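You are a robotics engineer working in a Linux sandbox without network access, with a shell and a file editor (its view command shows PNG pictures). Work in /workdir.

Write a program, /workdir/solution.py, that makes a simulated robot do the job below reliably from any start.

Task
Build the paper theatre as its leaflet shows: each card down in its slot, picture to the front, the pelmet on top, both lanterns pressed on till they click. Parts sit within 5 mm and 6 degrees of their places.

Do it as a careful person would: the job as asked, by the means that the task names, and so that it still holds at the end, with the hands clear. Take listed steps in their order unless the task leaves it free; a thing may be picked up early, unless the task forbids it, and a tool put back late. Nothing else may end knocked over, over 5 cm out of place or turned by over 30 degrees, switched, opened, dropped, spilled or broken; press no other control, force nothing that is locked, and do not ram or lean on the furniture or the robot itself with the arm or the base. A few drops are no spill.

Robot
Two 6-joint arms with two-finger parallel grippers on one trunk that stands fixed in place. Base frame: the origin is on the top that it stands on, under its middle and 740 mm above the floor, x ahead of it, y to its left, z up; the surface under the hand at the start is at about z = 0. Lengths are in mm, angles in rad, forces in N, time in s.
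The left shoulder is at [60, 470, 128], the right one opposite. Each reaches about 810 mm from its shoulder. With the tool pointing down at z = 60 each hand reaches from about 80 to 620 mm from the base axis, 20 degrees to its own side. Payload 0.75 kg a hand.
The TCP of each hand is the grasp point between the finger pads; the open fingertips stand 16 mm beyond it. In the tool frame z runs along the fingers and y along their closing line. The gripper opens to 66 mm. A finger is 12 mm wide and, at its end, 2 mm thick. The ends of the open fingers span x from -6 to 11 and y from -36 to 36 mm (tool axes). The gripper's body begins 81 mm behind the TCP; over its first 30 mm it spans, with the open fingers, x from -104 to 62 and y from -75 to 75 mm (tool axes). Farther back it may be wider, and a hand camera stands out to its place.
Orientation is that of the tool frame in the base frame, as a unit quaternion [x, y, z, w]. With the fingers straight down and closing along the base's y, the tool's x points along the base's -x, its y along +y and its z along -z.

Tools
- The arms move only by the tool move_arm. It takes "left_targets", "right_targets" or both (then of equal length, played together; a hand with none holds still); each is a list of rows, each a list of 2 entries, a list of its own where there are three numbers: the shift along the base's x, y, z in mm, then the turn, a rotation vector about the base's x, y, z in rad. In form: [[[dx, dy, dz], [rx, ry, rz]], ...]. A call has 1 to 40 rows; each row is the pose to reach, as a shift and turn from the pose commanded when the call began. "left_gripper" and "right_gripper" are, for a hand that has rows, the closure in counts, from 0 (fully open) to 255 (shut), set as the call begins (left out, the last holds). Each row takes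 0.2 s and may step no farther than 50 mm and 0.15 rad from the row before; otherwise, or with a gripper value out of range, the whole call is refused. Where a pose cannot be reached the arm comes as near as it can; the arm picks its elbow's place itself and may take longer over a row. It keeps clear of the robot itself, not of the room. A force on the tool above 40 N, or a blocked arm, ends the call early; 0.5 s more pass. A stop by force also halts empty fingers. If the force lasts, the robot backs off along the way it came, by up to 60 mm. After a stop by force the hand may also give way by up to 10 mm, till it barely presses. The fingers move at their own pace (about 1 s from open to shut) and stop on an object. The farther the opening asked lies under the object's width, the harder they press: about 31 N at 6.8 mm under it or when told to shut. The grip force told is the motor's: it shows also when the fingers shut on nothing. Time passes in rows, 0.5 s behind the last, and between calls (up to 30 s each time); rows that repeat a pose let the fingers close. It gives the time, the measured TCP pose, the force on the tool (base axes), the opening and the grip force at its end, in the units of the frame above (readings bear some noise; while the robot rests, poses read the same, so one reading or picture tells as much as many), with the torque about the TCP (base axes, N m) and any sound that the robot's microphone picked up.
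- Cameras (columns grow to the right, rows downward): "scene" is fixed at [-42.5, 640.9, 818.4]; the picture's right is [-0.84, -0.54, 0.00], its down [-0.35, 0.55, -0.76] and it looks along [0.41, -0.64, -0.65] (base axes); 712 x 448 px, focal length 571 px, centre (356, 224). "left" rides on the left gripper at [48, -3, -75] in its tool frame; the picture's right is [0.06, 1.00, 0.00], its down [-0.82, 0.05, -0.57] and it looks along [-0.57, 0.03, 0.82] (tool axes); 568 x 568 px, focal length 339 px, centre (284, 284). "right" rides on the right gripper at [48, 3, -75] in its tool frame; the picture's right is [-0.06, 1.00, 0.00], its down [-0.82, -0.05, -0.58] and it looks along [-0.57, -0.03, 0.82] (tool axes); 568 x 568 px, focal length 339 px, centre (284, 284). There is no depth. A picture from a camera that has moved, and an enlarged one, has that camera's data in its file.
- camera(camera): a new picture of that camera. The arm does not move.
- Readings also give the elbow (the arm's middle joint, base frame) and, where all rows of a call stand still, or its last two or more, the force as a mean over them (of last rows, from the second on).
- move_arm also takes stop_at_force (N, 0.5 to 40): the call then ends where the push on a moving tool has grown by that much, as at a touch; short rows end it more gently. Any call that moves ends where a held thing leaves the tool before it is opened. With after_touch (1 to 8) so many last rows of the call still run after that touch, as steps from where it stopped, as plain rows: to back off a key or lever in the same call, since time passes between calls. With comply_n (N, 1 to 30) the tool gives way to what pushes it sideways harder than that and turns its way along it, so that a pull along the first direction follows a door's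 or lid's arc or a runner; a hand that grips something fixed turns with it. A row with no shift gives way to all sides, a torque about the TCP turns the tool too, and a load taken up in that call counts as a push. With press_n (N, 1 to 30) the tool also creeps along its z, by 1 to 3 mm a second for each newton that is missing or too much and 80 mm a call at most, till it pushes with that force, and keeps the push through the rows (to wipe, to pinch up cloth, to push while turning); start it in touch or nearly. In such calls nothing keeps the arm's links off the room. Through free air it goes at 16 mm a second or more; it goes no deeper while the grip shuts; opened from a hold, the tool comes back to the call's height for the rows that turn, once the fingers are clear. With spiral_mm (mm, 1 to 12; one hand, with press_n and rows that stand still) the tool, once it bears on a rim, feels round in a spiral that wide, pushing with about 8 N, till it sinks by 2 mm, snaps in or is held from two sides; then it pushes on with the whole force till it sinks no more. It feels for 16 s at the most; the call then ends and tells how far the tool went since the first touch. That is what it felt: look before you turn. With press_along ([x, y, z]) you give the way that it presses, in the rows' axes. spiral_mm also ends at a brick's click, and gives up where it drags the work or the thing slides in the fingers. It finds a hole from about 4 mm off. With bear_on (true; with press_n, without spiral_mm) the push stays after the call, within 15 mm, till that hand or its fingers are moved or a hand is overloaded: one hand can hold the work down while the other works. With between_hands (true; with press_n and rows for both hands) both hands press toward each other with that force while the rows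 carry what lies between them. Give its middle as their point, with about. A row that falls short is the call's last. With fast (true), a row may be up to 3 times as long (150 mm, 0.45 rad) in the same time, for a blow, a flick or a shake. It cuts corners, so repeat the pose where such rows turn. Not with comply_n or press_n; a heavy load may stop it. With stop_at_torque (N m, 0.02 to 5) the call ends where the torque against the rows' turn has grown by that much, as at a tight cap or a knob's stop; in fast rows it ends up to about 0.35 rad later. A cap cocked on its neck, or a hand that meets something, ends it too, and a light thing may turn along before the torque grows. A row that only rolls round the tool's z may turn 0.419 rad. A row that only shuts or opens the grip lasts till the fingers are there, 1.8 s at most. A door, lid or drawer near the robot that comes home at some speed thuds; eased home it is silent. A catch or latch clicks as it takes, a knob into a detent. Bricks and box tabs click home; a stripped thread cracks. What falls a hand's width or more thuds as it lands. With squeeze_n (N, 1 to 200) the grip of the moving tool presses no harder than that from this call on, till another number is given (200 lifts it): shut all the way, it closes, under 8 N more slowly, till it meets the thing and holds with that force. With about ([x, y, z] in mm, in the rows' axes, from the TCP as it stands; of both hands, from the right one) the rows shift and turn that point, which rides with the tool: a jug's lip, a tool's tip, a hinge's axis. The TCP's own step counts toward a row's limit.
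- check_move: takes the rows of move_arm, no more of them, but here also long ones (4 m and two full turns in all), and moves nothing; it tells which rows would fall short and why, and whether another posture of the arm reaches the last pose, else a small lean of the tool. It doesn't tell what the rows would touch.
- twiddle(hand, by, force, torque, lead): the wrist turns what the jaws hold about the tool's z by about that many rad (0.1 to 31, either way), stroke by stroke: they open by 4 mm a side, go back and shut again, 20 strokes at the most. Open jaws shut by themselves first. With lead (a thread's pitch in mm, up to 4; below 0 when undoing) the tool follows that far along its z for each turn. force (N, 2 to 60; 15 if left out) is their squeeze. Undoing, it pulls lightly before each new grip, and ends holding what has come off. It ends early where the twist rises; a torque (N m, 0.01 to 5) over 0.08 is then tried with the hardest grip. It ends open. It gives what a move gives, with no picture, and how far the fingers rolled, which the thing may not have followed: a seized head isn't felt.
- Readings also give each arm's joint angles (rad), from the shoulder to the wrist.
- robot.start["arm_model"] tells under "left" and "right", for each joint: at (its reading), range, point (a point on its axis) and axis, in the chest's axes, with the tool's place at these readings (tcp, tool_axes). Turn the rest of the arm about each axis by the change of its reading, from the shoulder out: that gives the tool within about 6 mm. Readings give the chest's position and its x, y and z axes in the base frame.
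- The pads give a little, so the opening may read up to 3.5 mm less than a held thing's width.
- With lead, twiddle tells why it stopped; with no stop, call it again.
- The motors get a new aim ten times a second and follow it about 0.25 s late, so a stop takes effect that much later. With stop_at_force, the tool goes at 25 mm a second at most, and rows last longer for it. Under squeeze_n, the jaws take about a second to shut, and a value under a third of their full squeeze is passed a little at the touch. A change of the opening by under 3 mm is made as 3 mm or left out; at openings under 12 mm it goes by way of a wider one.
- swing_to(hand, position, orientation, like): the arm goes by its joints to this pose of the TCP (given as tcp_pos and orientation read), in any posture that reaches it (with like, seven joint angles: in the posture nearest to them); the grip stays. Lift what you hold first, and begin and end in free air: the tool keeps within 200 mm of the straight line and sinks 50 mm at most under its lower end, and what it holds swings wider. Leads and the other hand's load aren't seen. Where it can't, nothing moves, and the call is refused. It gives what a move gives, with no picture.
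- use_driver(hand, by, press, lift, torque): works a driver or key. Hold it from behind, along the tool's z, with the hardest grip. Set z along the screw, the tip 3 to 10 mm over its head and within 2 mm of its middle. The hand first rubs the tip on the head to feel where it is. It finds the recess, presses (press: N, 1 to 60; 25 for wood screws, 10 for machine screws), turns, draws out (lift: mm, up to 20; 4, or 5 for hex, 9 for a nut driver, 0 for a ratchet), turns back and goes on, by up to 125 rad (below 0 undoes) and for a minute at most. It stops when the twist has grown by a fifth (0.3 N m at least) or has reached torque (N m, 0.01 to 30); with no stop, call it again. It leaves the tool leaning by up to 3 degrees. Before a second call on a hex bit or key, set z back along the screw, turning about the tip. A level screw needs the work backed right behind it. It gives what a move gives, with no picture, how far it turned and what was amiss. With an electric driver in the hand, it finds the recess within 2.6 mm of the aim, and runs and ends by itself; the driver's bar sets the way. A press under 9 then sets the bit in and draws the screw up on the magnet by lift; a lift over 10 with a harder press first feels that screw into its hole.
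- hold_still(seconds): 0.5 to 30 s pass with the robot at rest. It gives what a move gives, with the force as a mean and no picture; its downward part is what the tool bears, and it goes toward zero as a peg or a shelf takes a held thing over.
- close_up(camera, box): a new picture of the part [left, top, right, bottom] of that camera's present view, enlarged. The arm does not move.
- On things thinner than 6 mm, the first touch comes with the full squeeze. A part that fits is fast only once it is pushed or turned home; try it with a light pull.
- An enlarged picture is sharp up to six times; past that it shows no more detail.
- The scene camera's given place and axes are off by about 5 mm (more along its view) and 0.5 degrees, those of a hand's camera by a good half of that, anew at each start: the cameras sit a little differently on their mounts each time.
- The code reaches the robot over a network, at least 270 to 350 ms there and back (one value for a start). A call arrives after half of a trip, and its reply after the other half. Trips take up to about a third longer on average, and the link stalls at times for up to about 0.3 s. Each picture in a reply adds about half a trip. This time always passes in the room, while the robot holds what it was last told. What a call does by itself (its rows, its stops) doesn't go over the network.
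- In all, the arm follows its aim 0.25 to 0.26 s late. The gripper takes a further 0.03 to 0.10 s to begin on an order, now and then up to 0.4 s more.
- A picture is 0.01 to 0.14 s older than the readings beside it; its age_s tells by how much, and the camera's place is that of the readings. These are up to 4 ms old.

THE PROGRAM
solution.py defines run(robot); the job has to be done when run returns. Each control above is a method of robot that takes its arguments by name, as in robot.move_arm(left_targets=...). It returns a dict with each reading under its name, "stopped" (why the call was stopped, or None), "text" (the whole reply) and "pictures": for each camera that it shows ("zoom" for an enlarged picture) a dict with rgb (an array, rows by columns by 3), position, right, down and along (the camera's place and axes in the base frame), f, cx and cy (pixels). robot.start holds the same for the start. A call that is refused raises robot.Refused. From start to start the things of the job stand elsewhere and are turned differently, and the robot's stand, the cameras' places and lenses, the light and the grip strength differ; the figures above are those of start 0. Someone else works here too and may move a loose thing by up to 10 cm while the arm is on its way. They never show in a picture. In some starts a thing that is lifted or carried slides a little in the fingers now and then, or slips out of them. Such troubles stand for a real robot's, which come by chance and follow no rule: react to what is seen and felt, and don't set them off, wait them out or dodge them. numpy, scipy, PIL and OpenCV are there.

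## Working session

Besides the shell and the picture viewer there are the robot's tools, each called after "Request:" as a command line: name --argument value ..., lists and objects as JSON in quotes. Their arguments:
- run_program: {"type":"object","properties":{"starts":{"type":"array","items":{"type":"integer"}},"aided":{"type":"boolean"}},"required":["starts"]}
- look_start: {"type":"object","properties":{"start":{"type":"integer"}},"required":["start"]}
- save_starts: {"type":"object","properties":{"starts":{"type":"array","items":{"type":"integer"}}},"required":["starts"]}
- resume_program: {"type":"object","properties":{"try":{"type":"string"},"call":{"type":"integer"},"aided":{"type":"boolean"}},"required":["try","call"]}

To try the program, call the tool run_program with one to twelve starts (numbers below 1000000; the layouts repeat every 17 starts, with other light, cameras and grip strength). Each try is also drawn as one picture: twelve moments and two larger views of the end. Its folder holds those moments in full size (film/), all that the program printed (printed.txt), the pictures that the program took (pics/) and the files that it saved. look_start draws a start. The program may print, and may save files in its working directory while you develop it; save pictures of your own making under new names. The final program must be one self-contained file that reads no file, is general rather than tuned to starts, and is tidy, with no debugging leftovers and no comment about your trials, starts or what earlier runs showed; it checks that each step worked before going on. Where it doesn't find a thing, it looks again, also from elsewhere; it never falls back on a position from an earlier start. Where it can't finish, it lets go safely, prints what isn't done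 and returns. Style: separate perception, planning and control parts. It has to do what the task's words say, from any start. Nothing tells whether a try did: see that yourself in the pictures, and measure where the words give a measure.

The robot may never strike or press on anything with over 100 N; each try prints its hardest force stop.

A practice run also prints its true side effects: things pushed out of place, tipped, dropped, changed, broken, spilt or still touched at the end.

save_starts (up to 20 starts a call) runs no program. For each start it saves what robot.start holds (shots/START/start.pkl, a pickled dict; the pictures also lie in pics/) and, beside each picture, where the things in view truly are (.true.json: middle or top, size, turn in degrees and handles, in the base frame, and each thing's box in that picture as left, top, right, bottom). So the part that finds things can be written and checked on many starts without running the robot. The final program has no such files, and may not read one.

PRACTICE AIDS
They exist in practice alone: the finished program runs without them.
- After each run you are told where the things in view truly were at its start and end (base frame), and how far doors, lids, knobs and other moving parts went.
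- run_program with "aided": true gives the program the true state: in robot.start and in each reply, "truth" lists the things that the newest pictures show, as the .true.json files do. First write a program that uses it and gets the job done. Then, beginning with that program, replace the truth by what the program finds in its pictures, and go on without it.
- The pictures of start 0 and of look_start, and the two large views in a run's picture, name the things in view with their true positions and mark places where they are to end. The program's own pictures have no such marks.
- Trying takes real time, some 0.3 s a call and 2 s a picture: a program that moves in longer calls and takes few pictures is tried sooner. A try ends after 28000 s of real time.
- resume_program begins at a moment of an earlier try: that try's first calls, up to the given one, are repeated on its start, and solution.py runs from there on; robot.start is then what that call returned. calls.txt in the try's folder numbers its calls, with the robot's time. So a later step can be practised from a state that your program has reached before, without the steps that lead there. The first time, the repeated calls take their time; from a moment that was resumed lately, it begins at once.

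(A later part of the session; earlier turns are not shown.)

```bash
cd /workdir && cat src/g_plan.py src/h_control.py
```

```text
# ======================================================================================================
# Planning: where things are, how to take them and where to look from
# ======================================================================================================

ARM_SIGN = {'left': 1, 'right': -1}
FULL_OPENING = 66.0
HOVER = 4.0             # between a part and its place, before it goes in
HEADROOM = 20.0         # between a travelling hand and the tallest thing
ELBOW_ROOM = 555.0      # how far to either side an elbow may go, for the sake of the walls
STRETCHED = 0.7         # an elbow's angle under which friction alone reads as nearly a force that stops the arm
FIELD = 0.8             # the tangent of half a hand camera's field of view
NOWHERE = np.zeros((0, 3))
TRUNK = Solid.round(np.r_[ring(40, 0), ring(40, 900)][::4])
TABLE = Solid.round(box([-500, 1000], [-1000, 1000], [-50, 0]))
WALLS = [Solid.round(box([-500, 1000], [sign * 640, sign * 700], [0, 900])) for sign in (1, -1)]
ARM_BASES = [Solid.round(np.vstack(rings)[::4] + [60, sign * 470, 0]) for sign in (1, -1)
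             for rings in ((ring(105, 0), ring(105, 10), ring(62, 82)), (ring(50, 82), ring(50, 160)))]
FIXTURES = [TRUNK, TABLE] + WALLS + ARM_BASES


class Trouble(Exception):
    """A step could not be done."""


class Misjudged(Trouble):
    """A closer look has shown that a step must be planned anew."""


FAULTS = (Trouble, ArithmeticError, LookupError, ValueError, cv2.error)


@dataclass(eq=False)
class Thing:
    """A board on the table, or a part and the board that it stands on."""
    kind: object
    local: np.ndarray
    board: object = None

    @property
    def pose(self):
        return self.local if self.board is None else self.board.pose @ self.local

    @property
    def solid(self):
        return self.kind.solid.moved(self.pose)


class World:
    def __init__(self):
        self.stage, self.cards, self.pelmet, self.things, self.surveyed = None, [], None, [], False

    def floors_at(self, point):
        """The heights of what a lantern with its middle here may rest on: a board, the table or, at an edge, either."""
        boards = [thing for thing in self.things if isinstance(thing.kind, Board)]
        outside = [(board.kind.height, board.solid.distance(np.r_[point[:2], 8][None], 10)) for board in boards]
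        return {height for height, by in outside if by < 6} | ({0.0} if all(by > 2 for _, by in outside) else set())

    def solids(self, *without):
        return [thing.solid for thing in self.things if thing not in without]

    def obstacles(self, *without):
        return FIXTURES + self.solids(*without)

    def card_points(self, *without):
        """A cloud over the cards, which are too thin to be met by one over the hand."""
        cards = [thing for thing in self.cards if thing in self.things and thing not in without]
        return np.vstack([NOWHERE] + [apply(card.pose, card.kind.skin) for card in cards])

    def ceiling(self):
        tallest = max(card.height for card, *_ in CARD_STEPS) + STAGE_TOP
        return max([tallest] + [solid.corners[:, 2].max() for solid in self.solids()]) + HEADROOM


def clearance(points, solids, limit=25.0):
    return min(solid.distance(points, limit) for solid in solids)


def between(start, end, step):
    """Poses along the straight way, without the first."""
    way = gap(start, end)
    count = max(1, int(np.ceil(max(np.linalg.norm(way[:3]), 300 * np.linalg.norm(way[3:])) / step)))
    return [nudged(start, way * i / count) for i in range(1, count + 1)]


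def swept(skin, poses, step=15.0):
    along = poses[:1] + [at for start, end in zip(poses, poses[1:]) for at in between(start, end, step)]
    return np.vstack([apply(at, skin) for at in along])


def raised(tool, ceiling):
    """The tool's pose, straight up from this one, at which the whole hand is over the ceiling."""
    return shifted(tool, Z * max(0.0, ceiling - apply(tool, FINGERTIP)[2] + 10))


def elbow_span(calibration, joints):
    return abs(calibration.chain.walk(joints)[1][2, 1])


def posture(calibration, tool):
    """The joint angles for a tool pose, or None. The elbow is up and bent, the wrist bent and off the waist's axis."""
    wrist = apply(tool, [0, 0, -200]) - calibration.chain.points[0]
    waist = np.arctan2(wrist[1], wrist[0])
    roll = (waist - np.arctan2(-tool[1, 0], -tool[0, 0]) + np.pi) % (2 * np.pi) - np.pi
    mirror = np.sign(calibration.chain.axes[0, 2])
    joints = calibration.joints(tool, np.array([mirror * waist, 0, 1.6, 0, 1.4, mirror * np.clip(roll, -2.8, 2.8)]))
    if joints is None or joints[2] < 0.55 or joints[4] < 0.3 or abs(joints[3]) > 1.6 or np.hypot(*wrist[:2]) < 70:
        return None
    limits = calibration.chain.limits
    within = (joints > limits[:, 0] + 0.12).all() and (joints < limits[:, 1] - 0.12).all()
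    return joints if within and elbow_span(calibration, joints) < ELBOW_ROOM else None


def arm_points(calibration, joints):
    """A sparse cloud over the hand and along the arm's links."""
    _, places, _ = calibration.chain.walk(joints)
    links = np.r_[np.linspace(places[1], places[2], 5), np.linspace(places[2], places[4], 8)]
    return np.r_[links, apply(calibration.tool(joints), hand_skin(FULL_OPENING)[::12])]


def apart(points, others):
    return cdist(points, others).min(initial=np.inf) > 65


def straight(calibration, joints, tools, step):
    """The joint angles that take the tool through these poses in straight lines."""
    path = []
    for start, end in zip([calibration.tool(joints)] + tools, tools):
        for tool in between(start, end, step):
            joints = calibration.joints(tool, joints)
            if joints is None:
                raise Trouble('an arm cannot reach that far')
            path.append(joints)
    return path


def route(world, calibration, start, goal):
    """The joint angles that take an empty hand from one posture to another, over everything where it has to."""
    obstacles, skin = world.obstacles(), hand_skin(FULL_OPENING)
    ends = [calibration.tool(start), calibration.tool(goal)]
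    room = min([25] + [clearance(apply(tool, skin), obstacles, 35) - 8 for tool in ends])
    span = max(ELBOW_ROOM, elbow_span(calibration, start)) + 8
    ceilings = [0] * world.surveyed + [world.ceiling() + extra for extra in (0, 30, 70)]
    for by_hub, ceiling in itertools.product((False, True), ceilings):
        try:
            up, down = [[joints] + straight(calibration, joints, [raised(tool, ceiling)], 40)
                        for joints, tool in zip((start, goal), ends)]
        except Trouble:
            continue
        halfway = (up[-1] + down[-1]) / 2
        stops = [up[-1]] + [np.r_[min(halfway[0], 0.9), -0.1, 1.6, 0, 1.6, halfway[5]]] * by_hub + [down[-1]]
        across = [joints for first, last in zip(stops, stops[1:])
                  for joints in np.linspace(first, last, int(np.abs(first - last).max() / 0.11) + 3)]
        path = up + across + down[::-1]
        if (clearance(swept(skin, [calibration.tool(joints) for joints in across], 30), obstacles) >= max(room, 12)
                and max(elbow_span(calibration, joints) for joints in path) < span):
            return [joints for before, joints in zip(path, path[1:]) if np.abs(joints - before).max() > 1e-4] or [goal]
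    raise Trouble('an arm has no clear way')


def looking(calibration, target, azimuth_deg, elevation_deg, distance, lift_deg=0.0, roll_deg=0.0):
    """The tool pose whose camera sees the target from the front, or from this far round to the left of it."""
    azimuth, elevation, lift, roll = np.radians([azimuth_deg, elevation_deg, lift_deg, roll_deg])
    along = np.array([np.cos(azimuth) * np.cos(elevation), -np.sin(azimuth) * np.cos(elevation), -np.sin(elevation)])
    right = unit(np.cross(Z, along))
    rotation = np.c_[right, np.cross(along, right), along] @ turn(Z * roll) @ turn(-X * lift)
    return pose(target - along * distance, rotation) @ inverse(calibration.mount)


def free_posture(world, calibration, tool):
    """The joint angles for a pose at which the hand and arm are well clear of everything, or None."""
    hand = apply(tool, hand_skin(FULL_OPENING))
    lowest = 60 if world.surveyed else world.ceiling()
    if hand[:, 0].min() < -70 or hand[:, 2].min() < lowest or clearance(hand, world.obstacles(), 35) < 35:
        return None
    joints = posture(calibration, tool)
    if joints is None or joints[2] < STRETCHED or abs(joints[5]) > 2.4:
        return None
    if posture(calibration, raised(tool, world.ceiling())) is None:
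        return None
    return joints if TRUNK.distance(arm_points(calibration, joints)[:13], 60) >= 60 else None


def vantages(world, calibration, edges, solids, avoid=NOWHERE, framing=NOWHERE, elevations=(22, 34, 48),
             azimuths=range(-70, 71, 14), clear=0.85):
    """Postures from which these edges are seen well, the best first. The arm keeps clear of the points to avoid,
    and the picture takes in the points to frame."""
    target, ranked = (edges.points.min(0) + edges.points.max(0)) / 2, []
    for azimuth, elevation, distance in itertools.product(azimuths, elevations, (190, 240, 300, 370, 450)):
        eye = (looking(calibration, target, azimuth, elevation, distance) @ calibration.mount)[:3, 3]
        merit = edges.seen_from(eye, solids + [TRUNK]).mean() - (azimuth / 90) ** 2 - distance / 1500 - elevation / 250
        ranked += [(merit - abs(roll) / 1500, azimuth, elevation, distance, roll) for roll in (0, -55, 55)]
    for _, azimuth, elevation, distance, roll in sorted(ranked, reverse=True):
        tool = looking(calibration, target, azimuth, elevation, distance, 8, roll)
        camera = tool @ calibration.mount
        framed = apply(inverse(camera), framing)
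        if (edges.seen_from(camera[:3, 3], finger_solids(tool, FULL_OPENING)).mean() < clear
                or (np.abs(framed[:, :2]) > FIELD * framed[:, 2:]).any()):
            continue
        joints = free_posture(world, calibration, tool)
        if joints is not None and apart(arm_points(calibration, joints), avoid):
            yield joints


def survey_postures(world, calibration, sign, stage):
    """Postures that see the stage from near by, each as unlike the earlier ones as may be."""
    options = []
    for azimuth, elevation, roll in itertools.product((20, 45, 65, 80, 95, 110), (33, 43, 55, 70), (0, -40, 40)):
        tools = (looking(calibration, stage[:3, 3], sign * azimuth, elevation, distance, 10, roll)
                 for distance in (260, 300, 340, 390, 440))
        postures = (free_posture(world, calibration, tool) for tool in tools)
        options += itertools.islice((joints for joints in postures if joints is not None), 1)
    chosen = [np.mean(options, axis=0)]
    while options:
        novelty = cdist(options, chosen).min(1)
        chosen.append(options.pop(novelty.argmax() if len(chosen) > 1 else novelty.argmin()))
        yield chosen[-1]


def pinching(point, sign, tilt):
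    """The tool's pose in a card's frame, with the fingertips at this point. The hand leans toward its own side."""
    rotation = turn(-X * sign * tilt) @ np.c_[sign * Y, sign * X, -Z]
    return pose(point, rotation) @ pose(-FINGERTIP)


@dataclass
class Transfer:
    """How a part goes from where it stands to its place."""
    side: str
    hold: np.ndarray     # the part's pose in the tool's frame
    start: np.ndarray    # the part's pose as it is taken
    height: float = 0.0          # of the part's frame while it is carried
    taking: np.ndarray = None    # clouds of where the arm passes as it takes the part, and as it places it
    placing: np.ndarray = None

    def tool(self, where):
        return where @ inverse(self.hold)

    def aloft(self, where):
        return self.tool(shifted(where, Z * (self.height - where[2, 3])))


def access(world, calibration, tool, part, most=6.0):
    """How much room the hand has as it comes straight down to a pose, less a toll for a stretched or twisted arm,
    and the arm's postures there and above. None if it is out of reach."""
    path, postures = [tool, raised(tool, world.ceiling())], []
    for at in path:
        postures.append(posture(calibration, at))
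        if postures[-1] is None:
            return None
    room = min(clearance(swept(hand_skin(part.kind.opening), path), world.obstacles(part), most),
               clearance(world.card_points(part), hand_solids(tool, part.kind.opening), most))
    return room - 4 * max(0.0, 1.0 - min(joints[2] for joints in postures)) - 0.2 * abs(postures[0][5]), postures


def plan_transfer(world, calibrations, part, goal):
    """The arm, grip, tilt and carrying height that leave the most room."""
    kind, ranked = part.kind, []
    for (side, calibration), (rank, point), tilt in itertools.product(calibrations.items(), enumerate(kind.grips), kind.tilts):
        grip = pinching(point, ARM_SIGN[side], tilt)
        placing = access(world, calibration, goal @ grip, part)
        for start in (part.pose @ pose(rotation=turn(Z * yaw)) for yaw in kind.yaws if placing):
            taking = access(world, calibration, start @ grip, part)
            if taking:
                merit = min(taking[0], placing[0]) + 0.1 * taking[0] - 3.6 * tilt - 0.3 * rank
                ranked.append((merit, Transfer(side, inverse(grip), start), taking[1], placing[1]))
    tallest = max(thing.solid.corners[:, 2].max() for thing in world.things if world.stage in (thing, thing.board))
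    for _, transfer, taking, placing in sorted(ranked, key=lambda entry: -entry[0]):
        calibration = calibrations[transfer.side]
        load = np.r_[hand_skin(kind.opening)[::3], apply(transfer.hold, kind.skin)]
        for transfer.height in np.arange(tallest + TAB_DEPTH + 22, world.ceiling() + 45, 10):
            way = [transfer.aloft(transfer.start), transfer.aloft(goal)]
            if clearance(swept(load, way), world.obstacles(part)) >= 18:
                break
        aloft = [posture(calibration, tool) for tool in way]
        if all(joints is not None for joints in aloft):
            transfer.taking = np.vstack([arm_points(calibration, joints) for joints in taking + aloft[:1]])
            transfer.placing = np.vstack([arm_points(calibration, joints) for joints in placing + aloft[1:]])
            return transfer
    raise Trouble(f'neither arm can take the {kind.name} to its place')


def upright(where):
    return where[2, 2] > 0.9


def clearings(world, part, room):
    """Spots on the table before the stage that have this much room."""
    spots = [apply(world.stage.pose, [x, y, -STAGE_TOP]) for x in (-125, -165) for y in (-40, -100, 0, 60, 150)]
    others = [solid for solid in world.obstacles(part) if solid is not TABLE]
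    return [spot for spot in spots if clearance(np.array([spot + 10 * Z]), others, room) >= room]


def lying_grip(lean_deg, flip):
    """The tool's pose in the frame of a lying lantern, with the hand leaning toward its cap."""
    rotation = turn(Y * np.radians(lean_deg)) @ np.c_[flip * Z, -flip * Y, X]
    return pose(Z * 7 + 3.5 * rotation[:, 2], rotation) @ pose(-FINGERTIP)


def plan_righting(world, calibrations, part):
    """How to take a lying lantern and the pose to set it down in: steep enough to fall on its base, or else
    lying again, where the hand can lean toward its cap."""
    obstacles = world.obstacles(part)

    def ease(side, tool):
        """Above zero where the hand can come down to this pose."""
        if clearance(apply(tool, BODY_SKIN), obstacles) < 10:
            return -1.0
        reached = access(world, calibrations[side], shifted(tool, Z * 3), part, 3)
        return reached[0] - 0.3 / reached[1][0][4] if reached else -1.0

    sides = sorted(calibrations, key=lambda side: -ARM_SIGN[side] * part.pose[1, 3])
    grips = [(lean, side, lying_grip(lean, flip)) for side in sides for lean in (45, 35, 25, 15, 0, -15, -30) for flip in (1, -1)]
    grips = [(lean, side, grip) for lean, side, grip in grips if ease(side, part.pose @ grip) > 0]
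    ways = [(min(lean + tilt, 90), side, grip) for lean, side, grip in grips for tilt in (50, 40) if lean + tilt > 62]
    ways += [(0, side, grip) for lean, side, grip in sorted(grips, key=lambda entry: abs(entry[0]))]
    for rise, side, grip in ways:
        ranked = []
        for spot, heading in itertools.product(clearings(world, part, 40)[:3], LANTERN.yaws):
            goal = resting(*spot[:2], 0.0, heading) @ pose(Z * 7, turn(-Y * np.radians(rise))) @ pose(-Z * 7)
            goal = shifted(goal, -Z * apply(goal, LANTERN.body)[:, 2].min())
            tools = [goal @ grip] if rise else [goal @ grip, goal @ lying_grip(35, -1)]
            ranked.append((min(ease(side, tool) for tool in tools), goal))
        merit, goal = max(ranked, key=lambda entry: entry[0], default=(0, None))
        if merit > 0:
            return Transfer(side, inverse(grip), part.pose), goal
    raise Trouble('a lantern lies out of reach')
# ======================================================================================================
# Control: the arms, their grippers and their cameras
# ======================================================================================================

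PLAY = np.array([0.002, 0.017, 0.007, 0.002, 0.003, 0.002])   # how far friction lets each joint trail its aim
ROW_SHIFT, ROW_TURN, MOST_ROWS = 48.0, 0.14, 40
SINKING_DRAG = 8.0    # N: the most that friction alone shows of upward force while a hand sinks


class Link:
    """The robot, its latest readings and the clicks that it has heard."""

    def __init__(self, robot):
        self.robot, self.readings, self.clicks = robot, robot.start, 0

    def call(self, name, **arguments):
        try:
            reply = getattr(self.robot, name)(**arguments)
        except self.robot.Refused as refusal:
            raise Trouble(f'the robot refused a call: {refusal}') from refusal
        if 'left_tcp_pos' in reply:
            self.readings = reply
        self.clicks += any(sound in str(reply.get('heard')) for sound in ('click', 'snap'))
        note('HEARD', reply['heard']) if reply.get('heard') else None
        return reply


def camera_pose(picture):
    axes = np.c_[picture['right'], picture['down'], picture['along']]
    return pose(picture['position'], Rotation.from_matrix(axes).as_matrix())


class Arm:
    """One arm. Its poses are true ones: it makes up for its calibration and for the friction in its joints."""

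    def __init__(self, link, side):
        start = link.robot.start
        self.link, self.side = link, side
        self.chain = Chain(start['arm_model'][side], pose(start['chest position']))
        self.lens = View(start['pictures'][side], None)
        self.calibration = Calibration(self.chain, inverse(self.told_tool()) @ camera_pose(start['pictures'][side]))
        self.aim = self.joints
        self.sag = np.zeros(6)

    def read(self, name):
        return np.array(self.link.readings[f'{self.side}_{name}'])

    def told_tool(self):
        return pose(self.read('tcp_pos'), Rotation.from_quat(self.read('orientation')).as_matrix())

    @property
    def joints(self):
        """The joint angles, worked out from the tool's pose, which is read more finely."""
        angles = self.read('joint angles')[self.chain.moving]
        solved = self.chain.solve(self.told_tool(), angles)
        return angles if solved is None else solved

    @property
    def tool(self):
        return self.calibration.tool(self.joints)

    @property
    def opening(self):
        return float(self.read('gripper_width'))

    def look(self, points=None, margin=20.0):
        """A new view, enlarged to these points if any are given."""
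        camera = self.calibration.camera(self.joints)
        if points is None:
            return View(self.link.call('camera', camera=self.side)['pictures'][self.side], camera)
        pixels = self.lens.pixels(apply(inverse(camera), points + margin * unit(points - points.mean(0))))
        half = np.clip(np.ptp(pixels, axis=0).max() / 2, self.lens.size[0] / 10, self.lens.size[0] / 2)
        middle = np.clip((pixels.min(0) + pixels.max(0)) / 2, half, self.lens.size - half)
        corners = [int(value) for value in np.r_[middle - half, middle + half]]
        return View(self.link.call('close_up', camera=self.side, box=corners)['pictures']['zoom'], camera)

    def rows_between(self, start, end):
        """Joint aims from one to the other, no farther apart than rows may be."""
        for count in itertools.count(1):
            aims = np.linspace(start, end, count + 1)
            tools = [self.chain.forward(aim) for aim in aims]
            steps = np.array([gap(*pair) for pair in zip(tools, tools[1:])]).reshape(-1, 2, 3)
            if (np.linalg.norm(steps, axis=2) < [ROW_SHIFT, ROW_TURN]).all():
                return list(aims[1:])

    def send(self, aims, **options):
        """Commands these joint aims, in as many calls as it takes."""
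        rows = [row for start, end in zip([self.aim] + aims, aims) for row in self.rows_between(start, end)]
        for first in range(0, len(rows), MOST_ROWS):
            origin, batch = self.chain.forward(self.aim), rows[first:first + MOST_ROWS]
            targets = [gap(origin, self.chain.forward(row)).reshape(2, 3).tolist() for row in batch]
            reply = self.link.call('move_arm', **{f'{self.side}_targets': targets}, **options)
            self.aim = self.joints if reply['stopped'] else batch[-1]
            if reply['stopped']:
                break
        return reply

    def closure(self, opening):
        if opening is None:
            return {}
        return {f'{self.side}_gripper': int(np.clip(round(255 * (1 - opening / FULL_OPENING)), 0, 255))}

    def grip(self, opening, rows=2, **options):
        self.send([self.aim] * rows, **self.closure(opening), **options)

    def drive(self, path, free=True, rest=1, **options):
        """Takes the joints through these angles, leading each by its play. In free air it learns how they sag."""
        joints, aims = self.joints, []
        lead = np.clip((self.aim - joints - self.sag) / PLAY, -1, 1)
        for goal in path:
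            before, lead = lead, np.where(np.abs(goal - joints) > 0.0005, np.sign(goal - joints), lead)
            if not aims and np.abs((lead - before) * PLAY).max() > 0.01:
                aims.append(joints + self.sag + lead * PLAY)
            aims.append(goal + self.sag + lead * PLAY)
            joints = goal
        reply = self.send(aims + aims[-1:] * rest, **options)
        if reply['stopped']:
            raise Trouble(f'the {self.side} arm was {reply["stopped"]}')
        if free:
            self.sag = self.sag + 0.7 * np.where(np.abs(lead) == 1, joints - self.joints, 0)

    def follow(self, tools, step=40.0, **options):
        """Moves the tool through these poses in straight lines."""
        self.drive(straight(self.calibration, self.joints, tools, step), **options)

    def nudge(self, point, shift, rotvec=(0, 0, 0)):
        """Shifts a point that rides with the tool. The wrist follows turns only coarsely, so none is added unasked."""
        command, jacobian = self.chain.jacobian(self.aim)
        at = self.calibration.tool(self.aim) @ pose(point)
        slopes = np.array([gap(at, self.calibration.tool(self.aim + step) @ pose(point))[:3]
                           for step in 1e-3 * np.linalg.inv(jacobian).T]).T * 1e3
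        change = np.r_[np.linalg.solve(slopes[:, :3], shift - slopes[:, 3:] @ rotvec), rotvec]
        aim = self.chain.solve(nudged(command, change), self.aim)
        if aim is None:
            raise Trouble(f'the {self.side} arm cannot reach that far')
        rows = list(np.linspace(self.aim, aim, int(np.linalg.norm(shift) / 2.5) + 2)[1:])
        return self.send(rows + [aim])

    def miss(self, tool, point):
        """The shift and turn that would bring the tool, at a point that rides with it, to this pose."""
        return gap(self.tool @ pose(point), tool @ pose(point))

    def sidle(self, shift, across):
        """Makes good a shift along one direction by way of the waist, which moves most finely."""
        tangent = unit(np.cross(Z, self.tool[:3, 3] - self.chain.points[0]))
        step = np.clip(shift / (tangent @ across), -4, 4)
        self.nudge(FINGERTIP, tangent * (step + 0.3 * np.sign(step)))

    def trim(self, tool, point, across, leeway=(0.02, 0.02, 0.02)):
        """Comes down close to a pose, turned as that within the leeway, and sets it right along one direction."""
        self.follow([shifted(tool, Z * 3)], step=12)
        for count in range(12):
            miss = self.miss(tool, point)
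            note('    trim', miss * [1, 1, 1, 57, 57, 57])
            turns, sideways = np.abs(miss[3:]) / leeway, abs(miss[:3] @ np.cross(Z, across))
            if count < 8 and (turns.max() > 1 or miss[2] < -3.5 or sideways > 1.8):
                self.nudge(point, miss[:3] * [0.8, 0.8, 0.6 * (miss[2] < -1.5)], miss[3:] * (turns > 0.6))
            elif abs(miss[:3] @ across) > 0.6:
                self.sidle(miss[:3] @ across, across)
            else:
                break

    def bears(self):
        return self.read('contact_force')[2] > SINKING_DRAG

    def lower(self, point, target, slack=1.0, steer=0.0):
        """Lowers a point that rides with the tool to a target, or till it bears on something. Gives what is left."""
        now, lag = apply(self.tool, point), 0.0
        stride = max(3.0, 0.01 * np.linalg.norm(now[:2] - self.chain.points[0, :2]))
        for _ in range(int((now[2] - target[2]) / stride) + 8):
            if now[2] < target[2] + 0.8 or lag > 1.5 * slack * stride:
                break
            step = min(stride, now[2] - target[2] + 1)
            stopped = self.nudge(point, np.r_[steer * (target - now)[:2], -step])['stopped']
            before, now = now, apply(self.tool, point)
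            lag = np.inf if stopped else max(0.0, lag + step + now[2] - before[2]) * self.bears()
            note('    lower', now - target, lag, self.read('contact_force'))
        return now[2] - target[2]

    def press(self, point, target, force):
        """Presses a point that rides with the tool down toward a target, till this force or a click."""
        clicks = self.link.clicks
        for _ in range(22):
            miss = target - apply(self.tool, point)
            if self.link.clicks > clicks or self.read('contact_force')[2] > SINKING_DRAG + force or miss[2] > 0:
                break
            if self.nudge(point, np.r_[miss[:2] - np.clip(miss[:2], -0.4, 0.4), -1.3])['stopped']:
                break
            note('    press', apply(self.tool, point) - target, self.opening, self.read('contact_force'))
```

```bash
cd /workdir && cat src/i_crew.py src/k_build.py
```

```text
# ======================================================================================================
# The job: both arms together, and getting to know the table
# ======================================================================================================

SURVEY_VIEWS = 7
LOOKOUTS = [('right', 290, -110), ('left', 290, 110), ('right', 330, -330), ('left', 330, 330)]


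def note(*words):
    pass


def persist(action, tries=3):
    """Does something again if it runs into trouble."""
    for _ in range(tries - 1):
        try:
            return action()
        except Trouble as trouble:
            note('AGAIN', trouble)
    return action()


class Crew:
    """Both arms, and what they know of the table."""

    def __init__(self, robot):
        self.link = Link(robot)
        self.arms = {side: Arm(self.link, side) for side in ARM_SIGN}
        self.world = World()

    def calibrations(self):
        return {side: arm.calibration for side, arm in self.arms.items()}

    def other(self, arm):
        return self.arms['left' if arm.side == 'right' else 'right']

    def arm_beside(self, where):
        return self.arms['left' if where[1, 3] > self.world.stage.pose[1, 3] else 'right']

    def hiders(self, viewer, *without):
        """What may stand in this arm's line of sight."""
        other = self.other(viewer)
        return (self.world.solids(self.world.stage, *without) + [TRUNK] + finger_solids(viewer.tool, viewer.opening)
                + hand_solids(other.tool, other.opening))

    def rise(self, arm):
        high = raised(arm.tool, self.world.ceiling())
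        if high[2, 3] - arm.tool[2, 3] > 15:
            arm.follow([shifted(arm.tool, Z * 15), high], step=25, free=False)

    def park(self, arm):
        parked = pose([280, ARM_SIGN[arm.side] * 480, 290], np.c_[-X, Y, -Z])
        self.travel(arm, posture(arm.calibration, parked), make_way=False, rest=0)

    def travel(self, arm, goal, opening=FULL_OPENING, make_way=True, rest=4):
        """Takes an empty hand over everything to this posture; the other arm makes way if it must."""
        if goal is None:
            raise Trouble(f'the {arm.side} arm cannot reach that far')
        for tries_left in (2, 1, 0):
            path, other = route(self.world, arm.calibration, arm.joints, goal), self.other(arm)
            passed = np.vstack([arm_points(arm.calibration, joints) for joints in path[::2] + [goal]])
            if make_way and not apart(passed, arm_points(other.calibration, other.joints)):
                self.park(other)
            arm.sag = np.zeros(6)
            try:
                arm.drive(path, rest=rest, **arm.closure(opening))
                break
            except Trouble:
                if not tries_left or arm.joints[2] > STRETCHED + 0.25:
                    raise
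        if np.abs(arm.miss(arm.calibration.tool(goal), FINGERTIP) / spread(45, 12)).max() > 1:
            raise Trouble(f'the {arm.side} arm did not get where it was sent')

    def viewers(self, edges, solids=()):
        """Brings the hands' cameras, one after the other, to see these edges. Yields each arm."""
        nearer = self.arm_beside(pose(edges.points.mean(0)))
        for arm in (nearer, self.other(nearer)):
            goal = next(vantages(self.world, arm.calibration, edges, list(solids), elevations=(38, 50, 62)), None)
            if goal is not None:
                self.travel(arm, goal)
                yield arm

    def stage_seen(self, arm, hiders):
        """The stage's pose as this arm's camera has it, or None. It is searched for widely if it has been moved."""
        stage = self.world.stage
        found = find_stage(arm.look(stage.solid.corners, 10), stage.pose, hiders, 6)
        return find_stage(arm.look(), stage.pose, hiders, 110) if found is None else found


class Survey:
    """Finds the stage, learns the arms' errors from it, and finds the racks."""

    def __init__(self, crew):
        self.crew, self.world = crew, crew.world

    def discover_stage(self):
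        for side, x, y in LOOKOUTS:
            arm, near = self.crew.arms[side], placement(x, y, 0, STAGE_TOP)
            tool = looking(arm.calibration, near[:3, 3], 35 * ARM_SIGN[side], 68, 430, 8)
            self.crew.travel(arm, posture(arm.calibration, tool))
            found = discover_stage(arm.look(), near)
            if found is not None:
                return level(found)
        raise Trouble('the stage is nowhere in sight')

    def calibrate(self, arm, stage):
        """Learns the arm's errors from views of the stage. Gives the stage's pose as this arm has it."""
        calibration, sightings, mounted, misses = arm.calibration, [], False, itertools.count()
        for goal in survey_postures(self.world, calibration, ARM_SIGN[arm.side], stage):
            self.crew.travel(arm, goal)
            view, joints = arm.look(), arm.joints
            mounted = mounted or calibration.learn_mount(view, arm.opening)
            view.camera = calibration.camera(joints)
            seen = sight_stage(view, stage, finger_solids(arm.tool, arm.opening)) if mounted else None
            if seen is None:
                note('not seen', mounted)
                if next(misses) > 4:
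                    break
                continue
            sightings.append((joints, *seen))
            stage, misfits = calibration.learn_arm(sightings, stage)
            if misfits.max() > 25:
                raise Trouble('the stage has been moved')
            if len(sightings) == SURVEY_VIEWS:
                note('calibrate', arm.side, stage[:3, 3], misfits)
                return stage
        raise Trouble(f'the {arm.side} camera does not see the stage well enough')

    def find_racks(self):
        racks = {}
        for side, aside in (('left', 240), ('right', -240), ('left', 400), ('right', -400)):
            arm, near = self.crew.arms[side], self.world.stage.pose @ pose([20, aside, RACK_TOP - STAGE_TOP])
            goal = next(vantages(self.world, arm.calibration, RACK.rim.moved(near), []), None)
            if goal is None:
                continue
            self.crew.travel(arm, goal)
            view = arm.look()
            found, share, number = max([(*find_board(view, rack_edges(number), near, 160, 21), number)
                                        for number in {0, 1} - set(racks)], key=lambda entry: entry[1])
            note('rack', number, found[:3, 3], share)
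            if share > 0.5:
                racks[number] = Thing(RACK, level(found, RACK_TOP))
            if len(racks) == 2:
                return racks
        raise Trouble('the racks are not in sight')

    def calibrate_arms(self):
        """Calibrates both arms by the stage, which must stand still meanwhile. Gives its pose."""
        right, left = self.crew.arms['right'], self.crew.arms['left']
        for arm in (right, left):
            arm.calibration.adopt(np.zeros(18))
        self.crew.park(left)
        stage = self.calibrate(right, self.discover_stage())
        last_post = right.joints
        stage_for_left = self.calibrate(left, stage)
        left.calibration.base = stage @ inverse(stage_for_left) @ left.calibration.base
        self.crew.travel(right, last_post)
        if find_stage(right.look(), stage, finger_solids(right.tool, right.opening), 4) is None:
            raise Trouble('the stage has been moved')
        return stage

    def carry_out(self):
        world = self.world
        world.stage = Thing(STAGE, persist(self.calibrate_arms))
        world.things.append(world.stage)
        racks = persist(self.find_racks)
        world.cards = [Thing(card, pose([*slot, 0]), racks[rack]) for card, rack, slot, _ in CARD_STEPS]
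        world.pelmet = Thing(PELMET, pose(PELMET_SLOT), racks[1])
        world.things += [racks[0], racks[1], *world.cards, world.pelmet]
        world.surveyed = True
# ======================================================================================================
# The job: the leaflet's steps
# ======================================================================================================


class Builder:
    def __init__(self, robot):
        self.crew = Crew(robot)
        self.world = self.crew.world
        self.lanterns = []    # those that were last seen loose

    def find_stage_again(self):
        stage = self.world.stage
        for arm in self.crew.viewers(Edges.of([ring(130, 0)], 15).moved(stage.pose)):
            found = self.crew.stage_seen(arm, self.crew.hiders(arm))
            if found is not None:
                stage.local = level(found)
                return
        raise Trouble('the stage is nowhere in sight')

    def find_card_again(self, card):
        for arm in self.crew.viewers(card.kind.edges.moved(card.pose), self.world.solids(card, card.board)):
            view = arm.look(card.solid.corners, 40)
            share = find_standing(view, card.kind, card.pose, self.crew.hiders(arm, card), reach=10)[1]
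            note('again', card.kind.name, share)
            if share and share > 0.5:
                return
        raise Trouble(f'the {card.kind.name} is no longer in its slot')

    def spot_lantern(self, looks_before):
        """Looks for a loose lantern, each time from elsewhere: where one was last, then round the boards."""
        world, crew = self.world, self.crew
        world.things = [thing for thing in world.things if thing.kind is not LANTERN or thing.board is world.stage]
        taken = [thing.pose[:3, 3] for thing in world.things if thing.kind is LANTERN]
        places = [lantern.pose[:3, 3] for lantern in self.lanterns if lantern.board is None][:1]
        places += [apply(world.pelmet.board.pose, [x, y, 0]) for x, y in ((-80, 0), (-140, 90), (-120, -90))]
        places += [apply(world.stage.pose, [x, y, 0]) for x, y in ((-130, -50), (0, -50), (-130, 80))]
        for place in places:
            arm, area = crew.arm_beside(pose(place)), Edges.of([ring(70, 0) + place], 15)
            posts = list(itertools.islice(vantages(world, arm.calibration, area, [], elevations=(50, 62)), 12))
            if not posts:
                continue
            crew.travel(arm, posts[5 * looks_before % len(posts)])
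            found = [Thing(LANTERN, where) for where in find_lanterns(arm.look(), world.floors_at, place, 200)
                     if all(np.linalg.norm(where[:3, 3] - peg) > 12 for peg in taken)]
            if found:
                world.things += found
                found.sort(key=lambda one: (not upright(one.pose), np.linalg.norm(one.pose[:3, 3] - place)))
                self.lanterns = found
                return
        raise Trouble('a lantern is nowhere in sight')

    def attempt(self, plan, *details):
        """Plans a handling and carries it out. Gives what went wrong, if anything did, once the hand is free again."""
        handling = None
        try:
            handling = plan(self.crew, *details)
            return handling.carry_out()
        except FAULTS as fault:
            note('FAULT', fault, _traceback.format_exc()[-400:] if not isinstance(fault, Trouble) else '')
            if handling:
                handling.abandon()
            return fault

    def fit_lantern(self, peg):
        fault, looks = None, itertools.count()
        for _ in range(12):
            if not isinstance(fault, Misjudged):
                persist(lambda: self.spot_lantern(next(looks)))
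            lantern = self.lanterns[0]
            if not upright(lantern.pose):
                fault = self.attempt(Righting, lantern) or Trouble('a lantern does not stand up')
                continue
            fault = self.attempt(LanternErrand, lantern, pose([*peg, 0]))
            if fault is None:
                return
            if lantern.board is not None:
                break
            if not isinstance(fault, Misjudged):
                self.find_stage_again()
        raise fault

    def fit_card(self, errand, card, place):
        for _ in range(4):
            fault = self.attempt(errand, card, pose(place))
            if fault is None:
                return
            self.find_stage_again()
            self.find_card_again(card)
        raise fault

    def steps(self):
        """The leaflet's steps: what each is called, and what does it."""
        cards = [(card.name, lambda i=i, slot=slot: self.fit_card(CardErrand, self.world.cards[i], [*slot, 0]))
                 for i, (card, _, _, slot) in enumerate(CARD_STEPS)]
        return ([('lantern', functools.partial(self.fit_lantern, peg)) for peg in PEGS] + cards
                + [('pelmet', lambda: self.fit_card(PelmetErrand, self.world.pelmet, PELMET_PLACE))])

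    def build(self):
        left = self.steps()
        try:
            Survey(self.crew).carry_out()
            while left:
                left[0][1]()
                left.pop(0)
        except FAULTS as fault:
            note('GIVE UP', _traceback.format_exc()[-600:])
            print(f'Stopped: {fault}. Not done: {", ".join(name for name, _ in left)}.')
        else:
            print('The theatre is built.')
        self.stand_back()

    def stand_back(self):
        for arm in self.crew.arms.values():
            try:
                self.crew.park(arm)
            except FAULTS as fault:
                print(f'The {arm.side} arm stays where it is: {fault}.')


def run(robot):
    Builder(robot).build()
```

```bash
cd /workdir && cat src/j_job.py
```

```text
# ======================================================================================================
# The job: taking each part to its place
# ======================================================================================================


class Handling:
    """One arm takes a part up, carries it and sets it down."""

    def __init__(self, crew, part, transfer):
        self.crew, self.world, self.part, self.kind, self.transfer = crew, crew.world, part, part.kind, transfer
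        self.arm = crew.arms[transfer.side]
        note('plan', self.kind.name, self.arm.side, 'tilt', np.degrees(np.arccos(-self.transfer.tool(transfer.start)[2, 2])), transfer.height)

    @property
    def held(self):
        return self.arm.tool @ self.transfer.hold

    def holds(self):
        return -2.2 < self.arm.opening - self.kind.thickness < 2.5

    def over_part(self, where, gap_over):
        """The tool's pose straight above its grip on the part at this pose, with the fingertips this far over it."""
        taking = self.transfer.tool(where)
        top = self.kind.solid.moved(where).corners[:, 2].max()
        return shifted(taking, Z * (top - apply(taking, FINGERTIP)[2] + gap_over))

    def approach(self, where, opening):
        tool = raised(self.over_part(where, 0), self.world.ceiling())
        self.crew.travel(self.arm, posture(self.arm.calibration, tool), opening, make_way=opening is not None, rest=1)

    def sight_lantern(self):
        """Makes sure from close by that the lantern is still there, and learns its place better."""
        self.arm.follow([self.over_part(self.transfer.start, 30)], rest=2)
        middle, looks = apply(self.part.pose, Z * 7), LanternView(self.arm.look())
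        fits = [fit_resting(looks, *middle[:2], floor) for floor in self.world.floors_at(middle)]
        found, share = max(fits, key=lambda fit: looks.gain(fit[0]))
        note('  sighted', apply(found, Z * 7) - middle, share)
        if share < 0.4:
            raise Trouble('a lantern is not where it was')
        supposed, self.part.local = self.part.pose, found
        if found[:3, 2] @ supposed[:3, 2] < 0.9 or abs(found[2, 3] - supposed[2, 3]) > 1:
            raise Misjudged('a lantern does not lie as it seemed to')
        self.transfer.start = found @ inverse(supposed) @ self.transfer.start

    def grasp(self, where):
        arm, transfer = self.arm, self.transfer
        arm.follow([self.over_part(where, 14)])
        if arm.lower(FINGERTIP, apply(transfer.tool(where), FINGERTIP), slack=1.3, steer=0.5) > 5:
            raise Trouble(f'something is in the way of taking the {self.kind.name}')
        arm.grip(0, 3)
        note('gripped', arm.opening, arm.miss(transfer.tool(where), FINGERTIP) * [1, 1, 1, 57, 57, 57])
        if not self.holds():
            raise Trouble(f'the {self.kind.name} is not where it was')
        slide = gap(np.eye(4), inverse(self.held) @ where)
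        transfer.hold = transfer.hold @ twist(slide * [0, 1, 1, 1, 0, 0])

    def take(self):
        self.approach(self.transfer.start, self.kind.opening)
        if self.kind is LANTERN:
            self.sight_lantern()
        self.grasp(self.transfer.start)
        self.world.things.remove(self.part)
        self.withdraw()

    def withdraw(self):
        self.arm.follow([shifted(self.arm.tool, Z * 18)], step=6, free=False, rest=0)

    def carry(self, where):
        self.approach(where, None)

    def let_go(self):
        self.arm.grip(self.kind.opening, 3)
        if self.part not in self.world.things:
            self.world.things.append(self.part)
        self.crew.rise(self.arm)

    def set_down(self, where):
        tool = self.transfer.tool(where)
        self.carry(where)
        self.arm.follow([shifted(tool, Z * (self.kind.depth + 12))], step=20)
        self.arm.lower(FINGERTIP, apply(tool, FINGERTIP) - Z, slack=0.8, steer=0.4)
        self.let_go()

    def abandon(self):
        """Puts the part back if it is still being carried, or else down where it is, and takes the hand away."""
        if self.part not in self.world.things and self.holds():
            try:
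                self.withdraw()
                return self.set_down(self.transfer.start)
            except FAULTS:
                self.arm.lower(FINGERTIP, apply(self.arm.tool, FINGERTIP) * [1, 1, 0])
        self.let_go()


class Righting(Handling):
    """Sets a lying lantern on its base, or lays it where that can be done."""

    def __init__(self, crew, part):
        transfer, self.goal = plan_righting(crew.world, crew.calibrations(), part)
        super().__init__(crew, part, transfer)
        note('righting', self.goal[:3, 3], self.goal[:3, 2])

    def carry_out(self):
        self.take()
        self.part.local = self.goal
        self.set_down(self.goal)


class Errand(Handling):
    """One arm takes a part to its place on the stage, while the other arm's camera watches."""
    attempts = 10

    def __init__(self, crew, part, place):
        self.place = place
        self.stage = crew.world.stage.pose    # as the carrying arm has it
        self.tie = np.eye(4)                  # from the watching arm's world to the carrying arm's
        super().__init__(crew, part, plan_transfer(crew.world, crew.calibrations(), part, self.goal))
        self.viewer = crew.other(self.arm)
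        self.post = self.vantage()

    @property
    def goal(self):
        return self.stage @ self.place

    @property
    def mouth(self):
        """The frame in which the part's foot is at the origin just as it begins to go in."""
        return self.goal @ pose(self.kind.foot + Z * self.kind.depth)

    @property
    def foot(self):
        return apply(self.transfer.hold, self.kind.foot)

    def progress(self):
        return apply(inverse(self.mouth) @ self.arm.tool, self.foot)

    def tool_over_goal(self, gap_under, aside=0.0):
        """The tool's pose with the part this far short of entering."""
        return self.transfer.tool(self.goal @ pose([aside, 0, self.kind.depth + gap_under]))

    def vantage(self, edges=None, **demands):
        """A posture in which the other arm sees the stage and these edges, or else the part over its place."""
        hover = self.tool_over_goal(HOVER)
        hiders = self.world.solids(self.part, self.world.stage) + hand_solids(hover, self.kind.thickness)
        edges = edges or self.kind.edges.moved(hover @ self.transfer.hold)
        avoid = np.r_[self.transfer.placing, apply(hover @ self.transfer.hold, self.kind.solid.corners)]
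        stage = apply(self.stage, STAGE.rim.points)
        for joints in vantages(self.world, self.viewer.calibration, edges, hiders, avoid, stage, **demands):
            return joints
        raise Trouble(f'the place of the {self.kind.name} cannot be watched')

    def watch(self, where):
        """The other camera's view, enlarged round the part at this pose."""
        view = self.viewer.look(apply(where, self.kind.solid.corners))
        view.camera = self.tie @ view.camera
        return view

    def hiders(self, viewer, *without):
        return self.crew.hiders(viewer, *without) + [self.kind.solid.moved(self.held)] * self.holds()

    def see_stage(self):
        """Finds the stage with the watching arm's camera."""
        if np.abs(self.viewer.joints - self.post).max() > 0.1:
            self.crew.travel(self.viewer, self.post, make_way=False)
        found, before = self.crew.stage_seen(self.viewer, self.hiders(self.viewer)), self.world.stage.pose
        if found is None:
            raise Trouble('the stage is not seen')
        self.watched, self.world.stage.local = found, level(found)
        if np.linalg.norm(gap(before, found)[:2]) > 20:
            raise Trouble('the stage has been moved')
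        self.adopt_stage(level(found))

    def confirm_stage(self):
        """Finds the stage with the carrying arm's own camera, if that sees enough of it."""
        self.own_view = self.arm.look()
        found = find_stage(self.own_view, self.stage, self.hiders(self.arm), 4)
        if found is not None and abs(gap(self.stage, found)[5]) < 0.012:
            self.adopt_stage(found)

    def adopt_stage(self, stage):
        self.stage, self.tie = stage, stage @ inverse(self.watched)

    def adopt(self, hold, share):
        note('  held', gap(np.eye(4), inverse(self.transfer.hold) @ hold) * [1, 1, 1, 57, 57, 57], share)
        if share < 0.4:
            raise Trouble(f'the {self.kind.name} is not seen in the hand')
        self.transfer.hold = hold

    def fetch(self):
        crew, viewer, transfer = self.crew, self.viewer, self.transfer
        if apart(arm_points(viewer.calibration, self.post), transfer.taking):
            crew.travel(viewer, self.post, rest=0)
        elif not apart(arm_points(viewer.calibration, viewer.joints), np.r_[transfer.taking, transfer.placing]):
            crew.park(viewer)
        self.take()

    def carry_out(self):
        self.fetch()
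        for attempt in range(self.attempts):
            self.carry(self.goal)
            if not self.holds():
                raise Trouble(f'the {self.kind.name} has slipped from the fingers')
            self.measure()
            if self.enter(attempt):
                self.part.board, self.part.local = self.world.stage, self.place
                self.world.things.append(self.part)
                return self.finish()
            self.withdraw()
        raise Trouble(f'the {self.kind.name} does not go in')


class CardErrand(Errand):
    def carry(self, where):
        """Takes the card over everything to just before a place, where its edge shows against the board."""
        way = [self.transfer.aloft(self.held), self.transfer.aloft(where @ pose(-X * 12))]
        self.arm.follow(way, step=30, rest=2)

    def see_hold(self):
        view = self.watch(self.held)
        self.adopt(*find_held(view, self.kind, self.arm.tool, self.transfer.hold, self.crew.hiders(self.viewer)))

    def measure(self):
        """Finds the stage with both cameras, and the card in the hand."""
        arm, transfer = self.arm, self.transfer
        transfer.hold, _ = find_plane(arm.look(), self.kind, arm.tool, transfer.hold, finger_solids(arm.tool, arm.opening))
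        self.see_stage()
        aside = -10 * (self.kind is SKY)    # the sky would hide its slot, the last that shows well from behind
        way = [transfer.aloft(self.goal @ pose(X * aside)), self.tool_over_goal(HOVER + 16, aside)]
        arm.follow(way, step=15, rest=3)
        self.confirm_stage()
        self.see_hold()

    def proud(self, where):
        """How far the higher end of the card's tab is from home."""
        off = gap(self.goal, where)
        note('  home', off * [1, 1, 1, 57, 57, 57])
        return off[2] + np.linalg.norm(off[3:5]) * self.kind.tab / 2

    def work_in(self, attempt):
        """Lowers the card to its slot and, where it sticks, strokes it along the slot. Tells whether it went down."""
        arm, mouth, foot = self.arm, self.mouth, self.foot
        aside = (0, 0, -1, 1, 0, -2, 2, 0, -1, 1)[attempt] - 0.3    # the hand drifts back a little as it sinks
        arm.trim(self.tool_over_goal(3, aside), foot, mouth[:3, 0])
        arm.lower(foot, apply(mouth, -Z * 5), slack=0.7)
        for stroke in ARM_SIGN[arm.side] * np.array([3, 3, -4, -4, 4, 4]):
            if self.progress()[2] > -3.5:
                arm.nudge(foot, mouth[:3, :3] @ [1.5 * (aside - self.progress()[0]), stroke, -0.7])
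                note('    stroke', self.progress())
        if self.progress()[2] > -3.5:
            return False
        self.push_home()
        return True

    def enter(self, attempt):
        """Tells whether the card was got into its slot."""
        if not self.work_in(attempt):
            return False
        self.see_hold()
        return gap(self.goal, self.held)[2] < TAB_DEPTH / 2 and self.proud(self.held) < TAB_DEPTH - 2

    def set_down(self, where):
        """Puts the card into this other slot."""
        self.place = inverse(self.stage) @ where
        self.carry(where)
        self.arm.follow([self.transfer.aloft(where), self.tool_over_goal(HOVER + 16)], step=15)
        for attempt in range(self.attempts):
            if self.work_in(attempt):
                break
            self.withdraw()
        self.let_go()

    def push_home(self):
        self.arm.lower(self.foot, apply(self.mouth, -Z * (TAB_DEPTH - 0.5)), slack=0.8, steer=0.5)

    def seen_standing(self):
        """The pose that the card is seen at, and whether it is home there."""
        self.see_stage()
        hiders = self.crew.hiders(self.viewer, self.part)
        found, share = find_standing(self.watch(self.goal), self.kind, self.goal, hiders)
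        note('placed', self.kind.name, gap(self.goal, found) * [1, 1, 1, 57, 57, 57], share)
        return found, share is None or (share > 0.4 and self.proud(found) < 4.5)

    def settle(self):
        self.push_home()

    def finish(self):
        """Lets go, and settles the card again if it is not seen to be home."""
        for tries_left in (3, 2, 1, 0):
            self.let_go()
            found, home = self.seen_standing()
            if home:
                return
            if tries_left:
                self.approach(found, self.kind.opening)
                self.grasp(found)
                self.settle()
        raise Trouble(f'the {self.kind.name} does not stay in its place')


class PelmetErrand(CardErrand):
    """A curtain stands upright or leans as far as its slot lets it, so the pelmet is brought to where their tops are.
    On upright curtains it is top-heavy: it is left with a slight twist, which takes up the play in their slots."""
    TWIST = 0.05

    def __init__(self, crew, part, place):
        self.curtains = crew.world.cards[-2:]
        self.sideways = 0.0    # what the ends that did not go on tell about where the pelmet should be
        super().__init__(crew, part, place)

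    def vantage(self):
        left, right = (curtain.kind.edges.moved(curtain.pose) for curtain in self.curtains)
        azimuths = ARM_SIGN[self.viewer.side] * np.array([70, 76])
        edges = left + right + self.kind.rim.moved(self.goal @ pose(Z * 18))
        return super().vantage(edges, azimuths=azimuths, elevations=(25, 33, 42), clear=0.97)

    def curtain_tops(self):
        """Looks along the curtains. Gives how far the top of each stands behind its slot."""
        self.see_stage()
        corners = np.vstack([curtain.solid.corners for curtain in self.curtains])
        view, tops = self.viewer.look(corners, 15), []
        for curtain in self.curtains:
            near, top = self.watched @ curtain.local, curtain.kind.grips[0] + Z * 20
            found, share = find_standing(view, curtain.kind, near, self.hiders(self.viewer, curtain), reach=2)
            note('  curtain', gap(near, found) * [1, 1, 1, 57, 57, 57], share)
            if not share or share < 0.5:
                raise Trouble('a curtain is not seen in its slot')
            tops.append(apply(inverse(near) @ found, top)[0])
        note('  tops', np.array(tops))
        return np.array(tops)

    def sweep(self, reach):
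        """Tips the curtains back with the pelmet's rear face, till their tops have come this far."""
        arm, foot = self.arm, self.foot
        before = self.tool_over_goal(8, -20)
        arm.follow([before], step=10)
        arm.lower(foot, apply(self.mouth, [-19, 0, -7]), steer=0.6)
        for _ in range(12):
            behind, aside, above = self.progress()
            left = reach - (self.kind.thickness + LEFT_CURTAIN.thickness) / 2 - behind
            if left < 0.4:
                break
            shift = [min(0.8 * left + 0.3, 6), -0.5 * aside, 0] if above < -3 else [0, 0, -3]
            arm.nudge(foot, self.mouth[:3, :3] @ shift)
        note('  swept', self.progress())
        arm.follow([shifted(arm.tool, -8 * self.mouth[:3, 0]), before], step=6, free=False)

    def measure(self):
        """Finds the pelmet in the hand and the curtains' tops, and brings those into line."""
        self.place = pose(PELMET_PLACE)
        self.see_stage()
        self.arm.follow([self.tool_over_goal(HOVER + 12, -12)], step=15, rest=3)
        self.see_hold()
        left, right = self.curtain_tops()
        for reach in (3.8, 4.6, 5.4):
            if abs(left - right) > 1.2:
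                self.sweep(reach)
                left, right = self.curtain_tops()
        self.place = pose(PELMET_PLACE + X * (left + right) / 2 + Y * self.sideways, turn(Z * (right - left) / CURTAIN_SPAN))
        self.arm.follow([self.tool_over_goal(HOVER + 8)], step=15, rest=3)
        self.see_hold()

    def ends(self):
        """How far above the curtains' tops the pelmet's underside is, at the left and at the right."""
        self.see_hold()
        heights = apply(inverse(self.mouth) @ self.held, self.kind.foot + box([0], [94, -94], [0]))[:, 2]
        note('  ends', heights, self.progress())
        return heights

    def enter(self, attempt):
        """Lowers the pelmet a little over both curtains, and if both ends go on, the rest of the way."""
        arm, foot, mouth = self.arm, self.foot, self.mouth
        aside = (0, 0, 0, -0.6, 0.6)[attempt % 5]
        arm.trim(self.tool_over_goal(3, aside), foot, mouth[:3, 0], leeway=(0.012, 0.02, 0.007))
        note('AT', self.progress(), arm.miss(self.tool_over_goal(3), foot)[3:] * 57)
        arm.lower(foot, apply(mouth, [aside, 0, -4.5]), slack=0.5, steer=0.3)
        left, right = self.ends()
        if max(left, right) > -2:
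            if min(left, right) < -3:
                self.sideways = np.clip(self.sideways + np.sign(left - right), -2, 2)
            return False
        self.settle()
        return max(self.ends()) < 4 - TAB_DEPTH

    def settle(self):
        """Pushes the pelmet home, sets the curtains upright with it and twists it."""
        arm = self.arm
        self.push_home()
        self.place = pose(PELMET_PLACE)
        for _ in range(4):
            lean = self.progress()[0]
            if abs(lean) > 0.8:
                arm.sidle(-lean, self.mouth[:3, 0])
        for _ in range(3):
            arm.nudge(self.foot, self.mouth[:3, :3] @ (self.progress() * [-0.7, 0, 0]), Z * self.TWIST / 3)
            note('  twist', self.progress(), gap(self.goal, self.held)[3:] * 57, arm.read('contact_force'))

    def seen_standing(self):
        self.crew.link.call('hold_still', seconds=5)
        left, right = self.curtain_tops()
        near = self.goal @ pose(X * (left + right) / 2, turn(Z * (right - left) / CURTAIN_SPAN))
        found, share = find_standing(self.watch(near), self.kind, near, self.crew.hiders(self.viewer, self.part))
        note('placed', self.kind.name, gap(self.goal, found) * [1, 1, 1, 57, 57, 57], share)
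        return found, bool(share) and share > 0.5 and self.proud(found) < 4.5 and abs(left + right) / 2 < 3.5


class LanternErrand(Errand):
    attempts = 14

    def __init__(self, crew, part, place):
        super().__init__(crew, part, place)
        self.clicks = crew.link.clicks

    def clicked(self):
        return self.crew.link.clicks > self.clicks

    def carry(self, where):
        if np.linalg.norm(gap(self.held, where)[:2]) > 15:
            super().carry(where)
        self.arm.follow([shifted(self.transfer.tool(where), Z * 53)], step=20, rest=2)

    def see_hold(self, view):
        self.adopt(*find_held_lantern([self.own_view, view], self.arm.tool, self.transfer.hold))

    def measure(self):
        """Finds the stage with both cameras, the peg, and the lantern in the hand."""
        self.see_stage()
        self.arm.follow([self.tool_over_goal(18)], step=15, rest=3)
        self.confirm_stage()
        view = self.watch(self.goal @ pose(Z * 14))
        correction = pose(-find_peg(view, self.goal))
        self.tie, view.camera = correction @ self.tie, correction @ view.camera
        self.see_hold(view)

    def on_peg(self):
        self.own_view = self.arm.look()
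        self.see_hold(self.watch(self.held))
        note('  home', self.progress())
        return np.hypot(*self.progress()[:2]) < PEG_RADIUS and self.progress()[2] < -3 and upright(self.held)

    def enter(self, attempt):
        """Lowers the lantern to its peg, bearing on it so lightly that it does not turn in the fingers."""
        arm, foot = self.arm, self.foot
        aside = np.r_[np.zeros((3, 3)), ring(0.8, 0)[::8]][attempt % 7]
        aim = apply(self.mouth, aside + 0.3 * ARM_SIGN[arm.side] * Y)
        arm.lower(foot, aim + Z * 2.5, steer=0.5)
        for _ in range(3):
            miss = aim - apply(arm.tool, foot)
            if np.hypot(*miss[:2]) > 0.6 and miss[2] < -0.7:
                arm.nudge(foot, miss * [0.7, 0.7, 0.15])
        before = self.progress()
        arm.nudge(foot, (aim - apply(arm.tool, foot)) * [0.4, 0.4, 1] - Z * 2.5)
        note('PECK', before, self.progress(), arm.read('contact_force'))
        for _ in range(2):
            if self.progress()[2] > -1.5 and arm.bears():
                arm.nudge(foot, (aim - apply(arm.tool, foot)) * [1.5, 1.5, 0] + ARM_SIGN[arm.side] * Y)
                note('  SLIDE', self.progress(), arm.read('contact_force'))
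        if self.progress()[2] > -1.5 and arm.bears():
            return False
        arm.lower(foot, aim - Z * 6, slack=0.5)
        return self.progress()[2] < -3 and self.on_peg()

    def press_home(self):
        """Presses on the shoulders of the lantern's cap till it clicks."""
        arm = self.arm
        straddling = self.goal @ pinching(Z * 19, ARM_SIGN[arm.side], 0)
        arm.follow([shifted(straddling, Z * 32)], step=12, free=False)
        arm.follow([shifted(straddling, Z * 18)], step=12)
        arm.grip(7.5)
        arm.lower(FINGERTIP, apply(straddling, FINGERTIP), slack=0.5, steer=0.5)
        if not self.clicked():
            arm.press(FINGERTIP, apply(self.goal, Z * 13), 27)

    def finish(self):
        for _ in range(4):
            self.arm.grip(LANTERN.opening, 3)
            if self.clicked():
                return self.let_go()
            self.press_home()
        raise Trouble('a lantern does not click')
```

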